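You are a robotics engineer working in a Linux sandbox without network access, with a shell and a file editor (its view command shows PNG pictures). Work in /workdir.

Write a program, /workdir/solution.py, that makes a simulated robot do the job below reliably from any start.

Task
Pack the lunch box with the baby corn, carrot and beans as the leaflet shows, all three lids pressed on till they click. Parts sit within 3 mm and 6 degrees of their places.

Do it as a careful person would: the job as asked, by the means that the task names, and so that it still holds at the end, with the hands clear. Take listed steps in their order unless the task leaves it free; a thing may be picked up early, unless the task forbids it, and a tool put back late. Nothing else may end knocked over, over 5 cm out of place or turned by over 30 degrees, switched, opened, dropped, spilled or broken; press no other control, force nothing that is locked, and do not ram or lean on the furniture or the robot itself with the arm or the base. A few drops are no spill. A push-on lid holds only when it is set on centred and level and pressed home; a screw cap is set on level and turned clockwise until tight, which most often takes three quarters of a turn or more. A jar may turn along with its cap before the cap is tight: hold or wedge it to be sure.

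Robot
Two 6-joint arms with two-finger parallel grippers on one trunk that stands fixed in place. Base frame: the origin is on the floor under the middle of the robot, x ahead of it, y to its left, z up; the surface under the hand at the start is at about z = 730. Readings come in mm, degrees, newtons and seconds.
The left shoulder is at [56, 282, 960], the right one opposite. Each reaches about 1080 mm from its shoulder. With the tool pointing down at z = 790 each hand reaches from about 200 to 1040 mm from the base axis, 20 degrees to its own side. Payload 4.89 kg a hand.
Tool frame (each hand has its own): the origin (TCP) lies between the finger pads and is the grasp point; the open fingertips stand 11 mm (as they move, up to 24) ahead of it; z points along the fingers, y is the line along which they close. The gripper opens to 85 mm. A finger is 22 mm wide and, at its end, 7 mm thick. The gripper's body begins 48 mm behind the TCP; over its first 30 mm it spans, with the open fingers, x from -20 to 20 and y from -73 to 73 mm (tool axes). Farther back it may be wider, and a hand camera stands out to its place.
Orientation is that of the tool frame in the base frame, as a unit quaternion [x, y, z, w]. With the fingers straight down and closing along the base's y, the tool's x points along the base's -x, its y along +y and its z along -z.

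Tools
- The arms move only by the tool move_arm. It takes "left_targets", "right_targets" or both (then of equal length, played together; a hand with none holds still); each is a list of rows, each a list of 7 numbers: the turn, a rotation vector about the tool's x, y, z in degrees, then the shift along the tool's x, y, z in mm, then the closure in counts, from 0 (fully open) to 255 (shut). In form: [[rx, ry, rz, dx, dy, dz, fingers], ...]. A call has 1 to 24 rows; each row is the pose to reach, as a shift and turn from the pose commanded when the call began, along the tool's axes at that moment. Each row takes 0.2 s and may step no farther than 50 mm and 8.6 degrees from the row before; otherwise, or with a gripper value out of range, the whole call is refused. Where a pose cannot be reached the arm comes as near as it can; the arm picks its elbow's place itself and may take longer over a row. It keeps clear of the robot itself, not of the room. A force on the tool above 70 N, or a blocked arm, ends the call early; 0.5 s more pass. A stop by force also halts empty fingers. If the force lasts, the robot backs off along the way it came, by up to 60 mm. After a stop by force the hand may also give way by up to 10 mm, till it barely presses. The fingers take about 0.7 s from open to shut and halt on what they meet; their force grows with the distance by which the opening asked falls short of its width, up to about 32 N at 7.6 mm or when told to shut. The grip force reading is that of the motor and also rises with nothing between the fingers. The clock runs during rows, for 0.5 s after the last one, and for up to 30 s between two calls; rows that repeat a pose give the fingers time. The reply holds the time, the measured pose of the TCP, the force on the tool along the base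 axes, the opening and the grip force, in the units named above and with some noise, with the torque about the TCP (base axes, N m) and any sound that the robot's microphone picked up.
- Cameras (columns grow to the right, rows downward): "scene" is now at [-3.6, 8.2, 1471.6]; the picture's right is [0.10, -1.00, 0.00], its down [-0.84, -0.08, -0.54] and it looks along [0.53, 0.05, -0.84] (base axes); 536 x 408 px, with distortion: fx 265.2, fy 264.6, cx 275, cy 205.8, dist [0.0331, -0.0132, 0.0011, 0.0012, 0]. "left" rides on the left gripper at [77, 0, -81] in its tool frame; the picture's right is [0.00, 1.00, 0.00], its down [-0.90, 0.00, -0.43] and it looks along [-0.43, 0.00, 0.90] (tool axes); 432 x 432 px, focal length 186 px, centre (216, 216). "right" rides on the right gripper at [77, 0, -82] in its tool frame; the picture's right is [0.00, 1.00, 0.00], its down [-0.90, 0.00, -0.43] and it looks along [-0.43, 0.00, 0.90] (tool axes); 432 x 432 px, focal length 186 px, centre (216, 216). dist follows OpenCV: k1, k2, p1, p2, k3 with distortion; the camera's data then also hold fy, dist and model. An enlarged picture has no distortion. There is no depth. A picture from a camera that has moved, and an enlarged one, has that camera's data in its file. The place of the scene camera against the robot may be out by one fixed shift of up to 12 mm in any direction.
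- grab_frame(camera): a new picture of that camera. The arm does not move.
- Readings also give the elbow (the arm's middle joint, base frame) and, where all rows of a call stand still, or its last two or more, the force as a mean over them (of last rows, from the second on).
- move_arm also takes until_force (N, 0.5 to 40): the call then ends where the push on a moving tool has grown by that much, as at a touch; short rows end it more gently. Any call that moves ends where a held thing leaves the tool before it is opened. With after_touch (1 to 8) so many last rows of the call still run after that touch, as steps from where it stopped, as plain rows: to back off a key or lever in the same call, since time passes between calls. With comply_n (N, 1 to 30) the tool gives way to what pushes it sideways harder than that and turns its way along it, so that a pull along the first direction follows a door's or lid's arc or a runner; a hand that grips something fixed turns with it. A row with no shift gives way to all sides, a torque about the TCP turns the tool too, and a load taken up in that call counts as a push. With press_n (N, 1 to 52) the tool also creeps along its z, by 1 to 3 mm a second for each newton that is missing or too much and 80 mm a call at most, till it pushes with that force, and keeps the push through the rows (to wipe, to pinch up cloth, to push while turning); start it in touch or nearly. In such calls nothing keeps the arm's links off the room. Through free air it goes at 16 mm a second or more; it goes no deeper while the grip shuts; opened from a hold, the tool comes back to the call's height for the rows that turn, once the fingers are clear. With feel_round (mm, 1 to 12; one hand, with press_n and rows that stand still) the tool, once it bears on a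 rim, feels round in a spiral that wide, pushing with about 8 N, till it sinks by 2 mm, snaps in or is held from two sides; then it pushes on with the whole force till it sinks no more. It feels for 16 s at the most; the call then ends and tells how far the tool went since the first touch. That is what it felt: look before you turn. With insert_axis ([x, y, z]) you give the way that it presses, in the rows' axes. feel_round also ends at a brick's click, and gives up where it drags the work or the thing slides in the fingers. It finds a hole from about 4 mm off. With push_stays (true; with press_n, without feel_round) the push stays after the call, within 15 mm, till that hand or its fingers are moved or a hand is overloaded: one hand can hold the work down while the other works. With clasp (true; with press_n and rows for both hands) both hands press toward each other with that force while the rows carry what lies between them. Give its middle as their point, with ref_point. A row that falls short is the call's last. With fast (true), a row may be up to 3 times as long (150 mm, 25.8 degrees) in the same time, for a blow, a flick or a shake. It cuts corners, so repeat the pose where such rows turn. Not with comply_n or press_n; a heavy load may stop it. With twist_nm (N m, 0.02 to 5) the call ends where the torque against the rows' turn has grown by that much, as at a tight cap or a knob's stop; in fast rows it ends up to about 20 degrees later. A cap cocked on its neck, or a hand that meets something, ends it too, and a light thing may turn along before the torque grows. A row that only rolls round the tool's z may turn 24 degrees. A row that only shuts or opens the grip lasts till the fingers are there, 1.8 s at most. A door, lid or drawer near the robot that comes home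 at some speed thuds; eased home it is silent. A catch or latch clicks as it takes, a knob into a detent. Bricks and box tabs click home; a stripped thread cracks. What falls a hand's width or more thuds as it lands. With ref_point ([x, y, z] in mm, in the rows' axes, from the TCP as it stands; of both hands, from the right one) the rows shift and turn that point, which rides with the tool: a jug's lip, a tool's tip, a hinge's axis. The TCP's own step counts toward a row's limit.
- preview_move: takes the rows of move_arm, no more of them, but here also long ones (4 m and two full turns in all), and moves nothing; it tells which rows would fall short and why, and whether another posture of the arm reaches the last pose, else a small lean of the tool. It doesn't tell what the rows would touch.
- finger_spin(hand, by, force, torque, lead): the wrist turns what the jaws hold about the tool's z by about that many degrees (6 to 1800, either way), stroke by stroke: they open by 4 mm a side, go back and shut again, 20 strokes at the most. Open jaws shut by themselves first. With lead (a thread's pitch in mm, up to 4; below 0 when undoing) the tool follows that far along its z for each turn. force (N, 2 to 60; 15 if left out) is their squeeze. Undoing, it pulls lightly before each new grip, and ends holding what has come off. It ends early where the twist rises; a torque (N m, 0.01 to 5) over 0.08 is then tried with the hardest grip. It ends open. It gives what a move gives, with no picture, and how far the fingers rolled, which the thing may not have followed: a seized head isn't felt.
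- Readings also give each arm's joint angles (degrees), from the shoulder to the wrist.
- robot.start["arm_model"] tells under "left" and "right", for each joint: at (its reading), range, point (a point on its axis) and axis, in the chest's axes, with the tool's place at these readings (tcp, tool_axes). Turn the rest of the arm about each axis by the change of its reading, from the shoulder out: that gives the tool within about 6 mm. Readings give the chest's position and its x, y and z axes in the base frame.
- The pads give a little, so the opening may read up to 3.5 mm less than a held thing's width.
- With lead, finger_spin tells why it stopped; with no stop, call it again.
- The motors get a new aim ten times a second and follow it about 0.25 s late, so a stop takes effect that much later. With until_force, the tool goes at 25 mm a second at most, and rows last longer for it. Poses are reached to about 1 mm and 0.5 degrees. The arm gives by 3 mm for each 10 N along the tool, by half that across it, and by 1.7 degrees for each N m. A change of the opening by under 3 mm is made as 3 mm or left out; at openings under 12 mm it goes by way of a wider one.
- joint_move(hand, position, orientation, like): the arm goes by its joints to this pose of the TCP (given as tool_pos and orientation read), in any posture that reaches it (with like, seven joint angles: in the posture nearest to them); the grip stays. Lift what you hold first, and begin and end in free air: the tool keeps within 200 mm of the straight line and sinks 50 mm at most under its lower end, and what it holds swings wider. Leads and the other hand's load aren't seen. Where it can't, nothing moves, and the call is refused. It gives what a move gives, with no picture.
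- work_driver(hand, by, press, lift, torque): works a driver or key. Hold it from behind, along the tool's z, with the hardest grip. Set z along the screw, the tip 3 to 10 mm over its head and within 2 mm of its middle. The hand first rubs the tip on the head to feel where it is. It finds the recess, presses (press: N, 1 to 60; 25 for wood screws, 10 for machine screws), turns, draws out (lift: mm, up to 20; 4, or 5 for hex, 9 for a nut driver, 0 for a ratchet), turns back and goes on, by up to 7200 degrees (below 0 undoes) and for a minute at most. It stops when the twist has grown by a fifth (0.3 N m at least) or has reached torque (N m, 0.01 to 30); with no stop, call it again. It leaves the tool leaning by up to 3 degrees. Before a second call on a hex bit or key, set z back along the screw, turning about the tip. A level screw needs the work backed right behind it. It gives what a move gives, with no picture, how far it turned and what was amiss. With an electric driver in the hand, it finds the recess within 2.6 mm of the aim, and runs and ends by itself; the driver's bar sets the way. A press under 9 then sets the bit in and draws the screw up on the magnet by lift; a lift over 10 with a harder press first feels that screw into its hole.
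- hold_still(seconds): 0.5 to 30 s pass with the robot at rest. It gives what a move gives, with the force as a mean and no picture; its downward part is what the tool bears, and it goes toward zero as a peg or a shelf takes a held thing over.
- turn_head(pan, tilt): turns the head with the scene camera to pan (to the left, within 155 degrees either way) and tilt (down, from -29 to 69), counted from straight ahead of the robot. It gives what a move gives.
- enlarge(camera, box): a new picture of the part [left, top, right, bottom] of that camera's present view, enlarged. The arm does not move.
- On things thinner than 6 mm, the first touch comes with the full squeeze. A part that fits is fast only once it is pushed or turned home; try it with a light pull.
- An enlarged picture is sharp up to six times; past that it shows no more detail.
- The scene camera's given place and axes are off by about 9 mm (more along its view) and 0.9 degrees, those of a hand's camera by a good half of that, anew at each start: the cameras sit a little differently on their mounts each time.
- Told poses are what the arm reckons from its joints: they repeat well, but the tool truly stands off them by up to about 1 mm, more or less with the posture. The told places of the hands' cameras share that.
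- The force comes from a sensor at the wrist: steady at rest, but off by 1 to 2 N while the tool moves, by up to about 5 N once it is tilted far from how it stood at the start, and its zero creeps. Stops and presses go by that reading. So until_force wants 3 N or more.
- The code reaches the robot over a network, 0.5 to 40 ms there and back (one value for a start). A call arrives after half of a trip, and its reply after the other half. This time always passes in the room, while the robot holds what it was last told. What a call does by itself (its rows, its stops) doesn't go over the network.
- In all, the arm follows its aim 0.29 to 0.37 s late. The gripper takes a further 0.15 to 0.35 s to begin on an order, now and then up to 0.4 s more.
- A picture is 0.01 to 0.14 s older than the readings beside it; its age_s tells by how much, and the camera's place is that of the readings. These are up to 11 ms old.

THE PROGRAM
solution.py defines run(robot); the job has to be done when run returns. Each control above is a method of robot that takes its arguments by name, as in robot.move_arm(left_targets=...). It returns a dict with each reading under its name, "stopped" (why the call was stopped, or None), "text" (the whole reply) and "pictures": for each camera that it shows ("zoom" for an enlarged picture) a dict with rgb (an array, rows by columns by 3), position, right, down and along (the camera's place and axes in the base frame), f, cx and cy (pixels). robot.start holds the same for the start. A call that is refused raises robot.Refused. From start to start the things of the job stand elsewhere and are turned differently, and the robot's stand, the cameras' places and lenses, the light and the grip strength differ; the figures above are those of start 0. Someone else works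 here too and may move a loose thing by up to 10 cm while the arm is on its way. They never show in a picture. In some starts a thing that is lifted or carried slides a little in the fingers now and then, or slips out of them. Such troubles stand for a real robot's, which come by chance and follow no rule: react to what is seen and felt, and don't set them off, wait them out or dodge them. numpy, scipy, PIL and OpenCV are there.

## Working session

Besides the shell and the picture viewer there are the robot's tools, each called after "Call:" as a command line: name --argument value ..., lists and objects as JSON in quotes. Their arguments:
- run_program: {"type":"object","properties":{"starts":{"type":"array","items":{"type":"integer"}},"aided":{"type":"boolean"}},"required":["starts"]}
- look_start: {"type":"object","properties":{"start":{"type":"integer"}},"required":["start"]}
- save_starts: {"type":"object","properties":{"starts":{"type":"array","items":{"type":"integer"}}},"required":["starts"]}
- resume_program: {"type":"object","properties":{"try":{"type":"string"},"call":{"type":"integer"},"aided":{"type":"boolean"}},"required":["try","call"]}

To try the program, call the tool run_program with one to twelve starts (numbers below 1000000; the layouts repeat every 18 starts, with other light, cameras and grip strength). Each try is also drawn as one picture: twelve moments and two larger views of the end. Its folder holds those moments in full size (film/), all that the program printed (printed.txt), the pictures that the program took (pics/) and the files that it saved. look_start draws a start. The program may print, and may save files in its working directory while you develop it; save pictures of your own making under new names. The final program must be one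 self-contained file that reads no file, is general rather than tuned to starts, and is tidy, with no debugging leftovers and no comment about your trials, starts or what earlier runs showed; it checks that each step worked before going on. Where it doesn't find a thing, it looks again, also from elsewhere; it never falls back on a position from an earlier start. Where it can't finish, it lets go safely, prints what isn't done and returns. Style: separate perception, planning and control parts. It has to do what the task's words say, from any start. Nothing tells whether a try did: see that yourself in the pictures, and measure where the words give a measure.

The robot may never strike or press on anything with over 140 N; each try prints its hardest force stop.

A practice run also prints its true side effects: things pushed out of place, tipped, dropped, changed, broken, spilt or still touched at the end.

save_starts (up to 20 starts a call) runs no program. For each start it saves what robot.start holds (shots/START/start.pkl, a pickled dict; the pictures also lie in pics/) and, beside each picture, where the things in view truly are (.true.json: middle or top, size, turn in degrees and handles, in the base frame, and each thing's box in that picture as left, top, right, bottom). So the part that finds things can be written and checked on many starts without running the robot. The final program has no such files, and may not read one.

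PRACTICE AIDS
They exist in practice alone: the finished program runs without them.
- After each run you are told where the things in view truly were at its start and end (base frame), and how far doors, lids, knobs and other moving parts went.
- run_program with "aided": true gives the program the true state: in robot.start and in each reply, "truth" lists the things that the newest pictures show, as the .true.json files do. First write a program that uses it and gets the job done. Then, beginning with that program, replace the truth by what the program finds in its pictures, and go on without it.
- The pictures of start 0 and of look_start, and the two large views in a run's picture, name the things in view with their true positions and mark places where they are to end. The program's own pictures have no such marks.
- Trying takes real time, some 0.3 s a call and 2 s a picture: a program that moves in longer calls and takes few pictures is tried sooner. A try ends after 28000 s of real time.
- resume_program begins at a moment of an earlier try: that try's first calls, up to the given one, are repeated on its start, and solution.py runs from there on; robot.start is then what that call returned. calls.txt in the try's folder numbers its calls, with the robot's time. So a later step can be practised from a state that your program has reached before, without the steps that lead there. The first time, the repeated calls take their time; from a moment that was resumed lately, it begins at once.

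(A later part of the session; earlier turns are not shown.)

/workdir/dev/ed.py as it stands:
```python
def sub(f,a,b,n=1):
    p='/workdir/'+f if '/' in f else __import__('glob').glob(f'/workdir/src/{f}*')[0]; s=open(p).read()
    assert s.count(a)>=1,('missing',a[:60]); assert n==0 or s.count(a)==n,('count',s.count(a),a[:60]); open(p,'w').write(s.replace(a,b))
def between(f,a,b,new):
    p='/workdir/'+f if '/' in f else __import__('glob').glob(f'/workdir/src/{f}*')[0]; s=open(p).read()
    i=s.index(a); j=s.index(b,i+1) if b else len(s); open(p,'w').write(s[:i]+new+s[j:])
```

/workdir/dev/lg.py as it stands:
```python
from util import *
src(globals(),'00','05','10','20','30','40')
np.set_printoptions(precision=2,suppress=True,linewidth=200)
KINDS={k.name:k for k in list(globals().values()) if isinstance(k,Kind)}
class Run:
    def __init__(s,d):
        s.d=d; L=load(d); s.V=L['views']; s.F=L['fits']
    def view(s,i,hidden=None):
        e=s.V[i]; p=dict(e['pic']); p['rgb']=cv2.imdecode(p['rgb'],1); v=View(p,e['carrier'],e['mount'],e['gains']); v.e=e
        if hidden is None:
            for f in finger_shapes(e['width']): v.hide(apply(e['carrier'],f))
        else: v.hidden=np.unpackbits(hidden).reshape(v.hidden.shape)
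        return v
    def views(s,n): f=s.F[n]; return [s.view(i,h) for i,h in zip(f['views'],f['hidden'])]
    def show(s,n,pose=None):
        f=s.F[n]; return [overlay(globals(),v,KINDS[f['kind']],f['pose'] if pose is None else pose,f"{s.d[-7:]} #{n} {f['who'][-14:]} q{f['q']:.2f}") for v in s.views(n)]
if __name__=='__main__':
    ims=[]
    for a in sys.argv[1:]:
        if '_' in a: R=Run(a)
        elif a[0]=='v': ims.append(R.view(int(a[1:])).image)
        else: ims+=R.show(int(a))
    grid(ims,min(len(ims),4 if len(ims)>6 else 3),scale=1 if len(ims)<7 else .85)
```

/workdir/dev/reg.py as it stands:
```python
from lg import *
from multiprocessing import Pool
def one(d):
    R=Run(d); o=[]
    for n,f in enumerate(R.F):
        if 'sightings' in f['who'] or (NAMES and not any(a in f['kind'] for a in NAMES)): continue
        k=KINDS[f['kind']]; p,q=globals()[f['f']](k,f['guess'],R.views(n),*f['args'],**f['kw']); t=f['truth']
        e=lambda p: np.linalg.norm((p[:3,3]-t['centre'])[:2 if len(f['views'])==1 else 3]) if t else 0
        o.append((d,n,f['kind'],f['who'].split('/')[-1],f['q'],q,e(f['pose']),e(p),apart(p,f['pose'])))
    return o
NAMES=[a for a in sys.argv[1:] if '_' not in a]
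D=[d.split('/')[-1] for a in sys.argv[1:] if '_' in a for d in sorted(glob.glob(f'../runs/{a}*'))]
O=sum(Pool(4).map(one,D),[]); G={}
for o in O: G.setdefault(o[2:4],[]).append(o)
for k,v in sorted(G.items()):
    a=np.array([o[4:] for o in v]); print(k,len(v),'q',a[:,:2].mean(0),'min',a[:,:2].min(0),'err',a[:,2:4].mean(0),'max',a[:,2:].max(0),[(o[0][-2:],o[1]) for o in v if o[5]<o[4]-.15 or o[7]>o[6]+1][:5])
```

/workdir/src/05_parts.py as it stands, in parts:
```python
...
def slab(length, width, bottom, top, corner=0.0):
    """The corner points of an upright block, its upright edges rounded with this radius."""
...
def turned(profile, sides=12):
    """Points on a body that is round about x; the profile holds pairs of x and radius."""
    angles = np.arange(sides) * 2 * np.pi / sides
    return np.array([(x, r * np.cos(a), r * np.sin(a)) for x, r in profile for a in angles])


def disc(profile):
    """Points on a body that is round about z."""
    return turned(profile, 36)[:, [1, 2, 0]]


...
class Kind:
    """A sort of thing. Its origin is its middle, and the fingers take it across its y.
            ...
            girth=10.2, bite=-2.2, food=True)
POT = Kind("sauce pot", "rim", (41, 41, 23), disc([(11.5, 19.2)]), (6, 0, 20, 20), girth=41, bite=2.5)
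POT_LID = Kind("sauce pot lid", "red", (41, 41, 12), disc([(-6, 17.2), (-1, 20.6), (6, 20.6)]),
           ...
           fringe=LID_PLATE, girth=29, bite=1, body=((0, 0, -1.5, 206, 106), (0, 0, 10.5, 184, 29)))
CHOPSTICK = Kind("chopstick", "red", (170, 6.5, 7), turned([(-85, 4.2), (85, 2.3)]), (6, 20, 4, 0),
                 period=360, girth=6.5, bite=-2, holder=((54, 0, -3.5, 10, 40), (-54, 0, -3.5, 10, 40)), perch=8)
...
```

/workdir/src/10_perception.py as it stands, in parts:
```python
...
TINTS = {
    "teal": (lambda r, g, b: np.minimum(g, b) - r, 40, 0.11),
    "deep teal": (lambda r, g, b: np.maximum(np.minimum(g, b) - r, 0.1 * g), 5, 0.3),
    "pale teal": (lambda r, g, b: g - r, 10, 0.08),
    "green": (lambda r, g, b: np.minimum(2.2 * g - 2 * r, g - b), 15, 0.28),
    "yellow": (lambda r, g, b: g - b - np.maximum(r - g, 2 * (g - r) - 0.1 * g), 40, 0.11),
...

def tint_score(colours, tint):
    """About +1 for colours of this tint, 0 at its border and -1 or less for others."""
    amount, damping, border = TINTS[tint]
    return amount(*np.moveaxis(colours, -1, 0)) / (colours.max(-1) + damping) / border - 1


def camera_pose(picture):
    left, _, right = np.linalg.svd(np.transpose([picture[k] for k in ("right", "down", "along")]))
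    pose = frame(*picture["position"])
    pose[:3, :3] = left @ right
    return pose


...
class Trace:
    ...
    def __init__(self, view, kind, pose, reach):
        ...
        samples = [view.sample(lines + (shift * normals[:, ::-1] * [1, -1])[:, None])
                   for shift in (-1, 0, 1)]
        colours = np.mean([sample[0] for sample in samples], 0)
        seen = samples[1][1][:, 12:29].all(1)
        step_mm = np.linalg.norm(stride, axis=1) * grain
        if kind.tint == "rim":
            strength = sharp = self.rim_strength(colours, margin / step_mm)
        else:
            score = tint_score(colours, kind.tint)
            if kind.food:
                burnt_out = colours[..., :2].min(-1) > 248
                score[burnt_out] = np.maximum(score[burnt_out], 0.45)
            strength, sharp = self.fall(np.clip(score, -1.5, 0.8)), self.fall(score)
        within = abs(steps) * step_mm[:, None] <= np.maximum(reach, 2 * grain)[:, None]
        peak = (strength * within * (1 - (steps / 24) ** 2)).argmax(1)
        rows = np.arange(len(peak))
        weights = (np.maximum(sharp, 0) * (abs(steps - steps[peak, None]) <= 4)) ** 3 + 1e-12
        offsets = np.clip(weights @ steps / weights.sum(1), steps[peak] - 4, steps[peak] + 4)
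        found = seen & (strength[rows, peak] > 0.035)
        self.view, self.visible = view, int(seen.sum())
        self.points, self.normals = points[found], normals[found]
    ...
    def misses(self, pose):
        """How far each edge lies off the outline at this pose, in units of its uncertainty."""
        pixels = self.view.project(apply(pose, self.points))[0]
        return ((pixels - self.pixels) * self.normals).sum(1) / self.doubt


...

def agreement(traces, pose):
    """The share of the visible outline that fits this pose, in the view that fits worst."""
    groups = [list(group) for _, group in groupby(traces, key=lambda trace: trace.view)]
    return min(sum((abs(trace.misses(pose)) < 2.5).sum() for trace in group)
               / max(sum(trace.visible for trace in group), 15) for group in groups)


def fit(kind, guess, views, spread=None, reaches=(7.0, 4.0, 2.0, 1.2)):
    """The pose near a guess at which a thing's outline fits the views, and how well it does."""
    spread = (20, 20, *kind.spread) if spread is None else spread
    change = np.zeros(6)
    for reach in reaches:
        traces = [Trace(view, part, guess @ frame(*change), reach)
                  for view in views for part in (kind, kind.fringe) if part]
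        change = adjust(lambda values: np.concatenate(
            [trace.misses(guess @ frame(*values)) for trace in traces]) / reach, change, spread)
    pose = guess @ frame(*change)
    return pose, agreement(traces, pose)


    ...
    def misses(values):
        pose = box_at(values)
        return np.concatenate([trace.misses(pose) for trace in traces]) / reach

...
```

View /workdir/tmp/a.png

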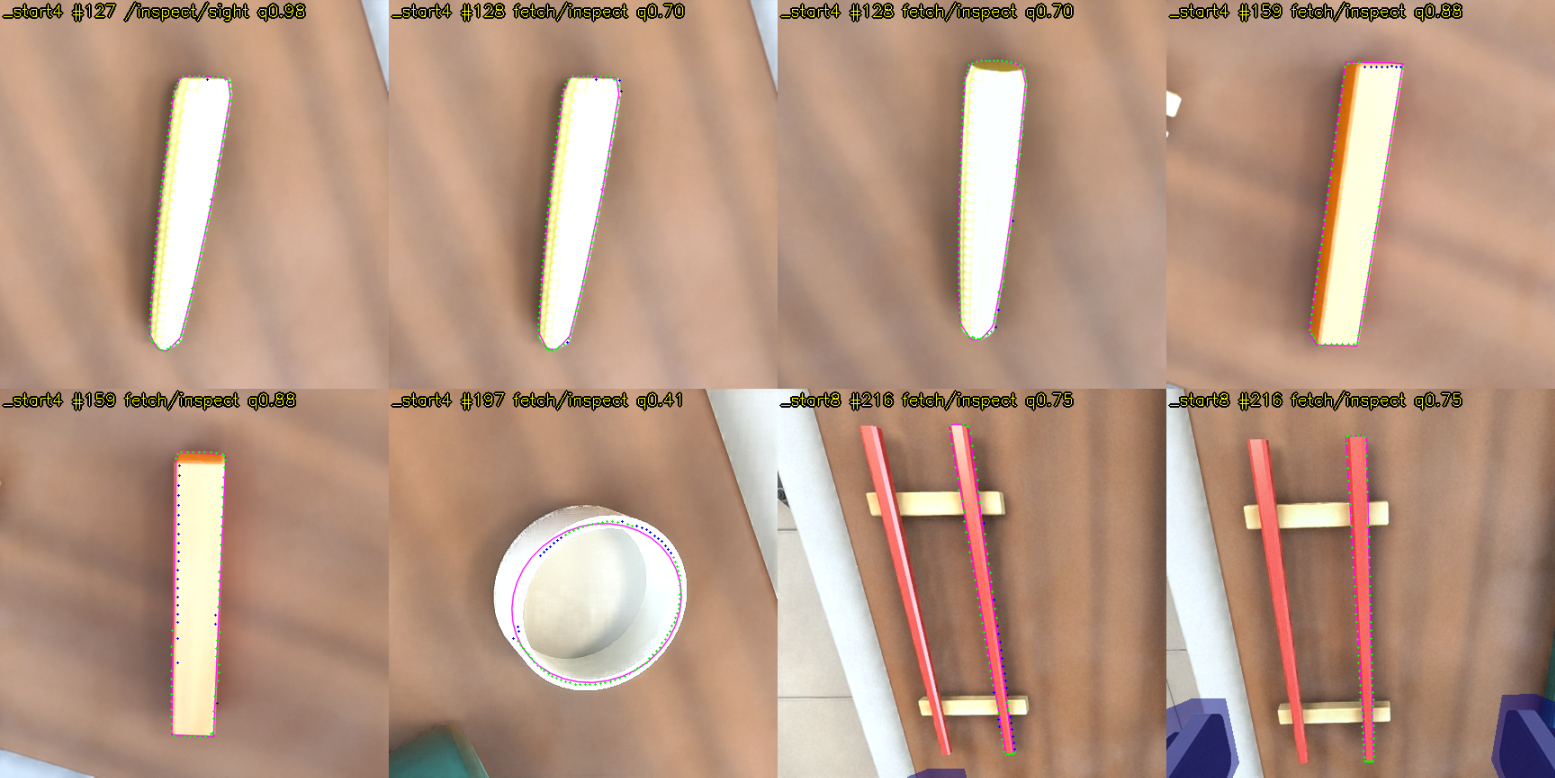

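```bash
cd /workdir/dev; cat > e2.py <<'EOF'
from ed import *
sub('10','''            score = tint_score(colours, kind.tint)
            if kind.food:
                burnt_out = colours[..., :2].min(-1) > 248
                score[burnt_out] = np.maximum(score[burnt_out], 0.45)
''','''            score = tint_score(colours, kind.tint, burnt_out=0.45)
''')
between('10','def tint_score','def camera_pose','''def tint_score(colours, tint, burnt_out=0.0):
    """About +1 for colours of this tint, 0 at its border and -1 or less for others.

    Yellow and orange fade where a picture is overexposed; they score at least `burnt_out` there.
    """
    amount, damping, border = TINTS[tint]
    red, green, blue = np.moveaxis(colours, -1, 0)
    score = amount(red, green, blue) / (colours.max(-1) + damping) / border - 1
    if tint in ("yellow", "orange"):
        score = np.where((red > 248) & (green > 205), np.maximum(score, burnt_out), score)
    return score


''')
between('10','def agreement','def fit(','''def agreement(traces, pose):
    """The share of the visible outline that fits this pose, in the view that fits worst."""
    shares = [[(abs(trace.misses(pose)) < 2.5).sum() / max(trace.visible, 15) for trace in group]
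              for _, group in groupby(traces, key=lambda trace: trace.view)]
    return min(0.7 * max(share) + 0.3 * min(share) for share in shares)


''')
sub('05','''def disc(profile):''','''def tapered(length, thick, thin):
    """Points on a stick along x whose section is a square with blunt corners."""
    section = np.vstack([slab(0, 1, -0.35, 0.35), slab(0, 0.7, -0.5, 0.5)])
    return np.vstack([section * thick - (length / 2, 0, 0), section * thin + (length / 2, 0, 0)])


def disc(profile):''')
sub('05','turned([(-85, 4.2), (85, 2.3)])','tapered(170.3, 7.8, 5.5)')
sub('05','''POT = Kind("sauce pot", "rim", (41, 41, 23), disc([(11.5, 19.2)]), (6, 0, 20, 20), girth=41, bite=2.5)''',
'''POT_WALL = Kind("wall of the sauce pot", "white", (41, 41, 23), disc([(-11.5, 20.6), (11.5, 20.6)]), ())
POT = Kind("sauce pot", "rim", (41, 41, 23), disc([(11.5, 19.2)]), (6, 0, 20, 20), fringe=POT_WALL,
           girth=41, bite=2.5)''')
EOF
python p2.py | grep "^sauce pot [0-9]\|chop\|corn\|carrot"; python e2.py; python reg.py 017_ corn carrot pot chopstick | grep -v "lid\|cover"; python p2.py
```

```text
baby corn 18 mean [-0.16  0.06  0.05 -0.02  0.16] max [ 0.93  0.68  1.63  0.78  6.93  7.5  12.09] q [1.   0.98] [0.99 0.58]
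carrot 18 mean [-0.05  0.08  0.69 -0.02  2.51] max [0.52 1.02 3.51 0.6  9.26 4.5  5.23] q [1.   0.99] [0.94 0.51]
sauce pot 6 mean [ 0.27  0.23 -0.27  0.    0.28] max [1.36 0.63 0.55 0.   0.53 1.5  0.78] q [1. 1.] [1.   0.99]
chopstick 12 mean [ 0.35 -0.9   0.73  0.    0.26] max [ 0.67  5.34  1.13  0.11  0.62  4.5  17.66] q [0.89 0.67] [0.78 0.65]
('baby corn', 'check_hold') 11 q [0.82 0.86] min [0.69 0.68] err [0.57 0.63] max [1.21 1.23 0.39] []
('baby corn', 'check_place') 11 q [0.81 0.85] min [0.19 0.17] err [1.3  1.41] max [6.81 8.01 1.22] [('11', 137)]
('baby corn', 'inspect') 38 q [0.76 0.93] min [0.29 0.46] err [4.76 1.34] max [14.39 14.06  4.96] [('t4', 128), ('t4', 129)]
('baby corn', 'sight') 19 q [0.84 0.97] min [0.58 0.59] err [3.61 1.86] max [11.64 10.03  6.78] []
('carrot', 'check_hold') 9 q [0.8  0.91] min [0.57 0.71] err [0.85 0.85] max [1.63 1.66 0.3 ] []
('carrot', 'check_place') 9 q [1. 1.] min [0.99 0.99] err [0.84 0.84] max [1.37 1.36 0.02] []
('carrot', 'inspect') 20 q [0.97 0.96] min [0.85 0.83] err [1.33 1.05] max [2.56 2.58 0.4 ] [('t4', 149), ('t4', 150)]
('carrot', 'sight') 10 q [0.99 0.99] min [0.97 0.91] err [0.99 0.95] max [3.47 3.5  0.76] []
('chopstick', 'check_hold') 2 q [1. 1.] min [1. 1.] err [0.28 0.26] max [0.32 0.39 0.2 ] []
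('chopstick', 'check_place') 2 q [0.85 0.92] min [0.8  0.88] err [0.48 0.54] max [0.59 0.65 0.12] []
('chopstick', 'inspect') 8 q [0.74 0.98] min [0.7  0.98] err [1.32 0.65] max [1.72 1.07 0.12] []
('chopstick', 'sight') 4 q [0.86 0.98] min [0.85 0.98] err [2.43 0.7 ] max [3.24 0.84 3.34] []
('sauce pot', 'check_base') 9 q [1.   0.97] min [0.99 0.91] err [0.75 0.76] max [1.44 1.5  0.14] []
('sauce pot', 'check_hold') 3 q [1.   0.93] min [0.99 0.91] err [0.84 0.7 ] max [1.14 0.93 0.31] []
('sauce pot', 'check_place') 3 q [1.   0.96] min [1.   0.94] err [0.68 0.64] max [0.97 1.02 0.15] []
('sauce pot', 'inspect') 6 q [0.88 0.83] min [0.41 0.62] err [1.79 1.1 ] max [6.44 3.34 3.25] []
('sauce pot', 'sight') 3 q [0.96 0.89] min [0.88 0.85] err [2.75 0.59] max [7.61 1.31 6.6 ] []
divider 12 mean [ 0.22 -0.06  0.52 -0.02  0.25] max [0.71 0.75 0.84 0.09 0.79 5.41 0.42] q [0.77 0.77] [0.75 0.75]
baby corn 18 mean [-0.16  0.06  0.05 -0.02  0.16] max [ 0.93  0.68  1.63  0.78  6.93  7.5  12.09] q [1.   0.98] [0.99 0.58]
carrot 18 mean [-0.04  0.08  0.68  0.    2.4 ] max [0.52 0.99 3.54 0.6  9.08 4.5  5.23] q [1. 1.] [0.98 0.49]
sauce pot 6 mean [ 0.31  0.38 -0.29  0.    0.37] max [1.11 0.84 0.78 0.   1.08 1.5  4.06] q [0.94 0.92] [0.82 0.75]
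chopstick 12 mean [ 0.29  0.12 -0.39 -0.01  0.44] max [0.62 0.45 0.92 0.11 0.78 4.5  2.54] q [1. 1.] [0.98 0.98]
sauce pot lid 6 mean [ 0.24  0.07 -0.29  0.    1.48] max [0.71 0.71 1.02 0.   2.21 2.12 0.76] q [1. 1.] [1.   0.99]
box lid 6 mean [ 0.24 -0.14 -0.64  0.03  0.19] max [0.63 0.89 1.22 0.4  0.41 1.5  3.56] q [1.   0.99] [0.88 0.98]
bean 18 mean [-0.29  0.08  0.36  0.13  0.32] max [0.98 0.69 1.71 0.63 1.82 5.41 8.11] q [1. 1.] [0.98 0.79]
5
```

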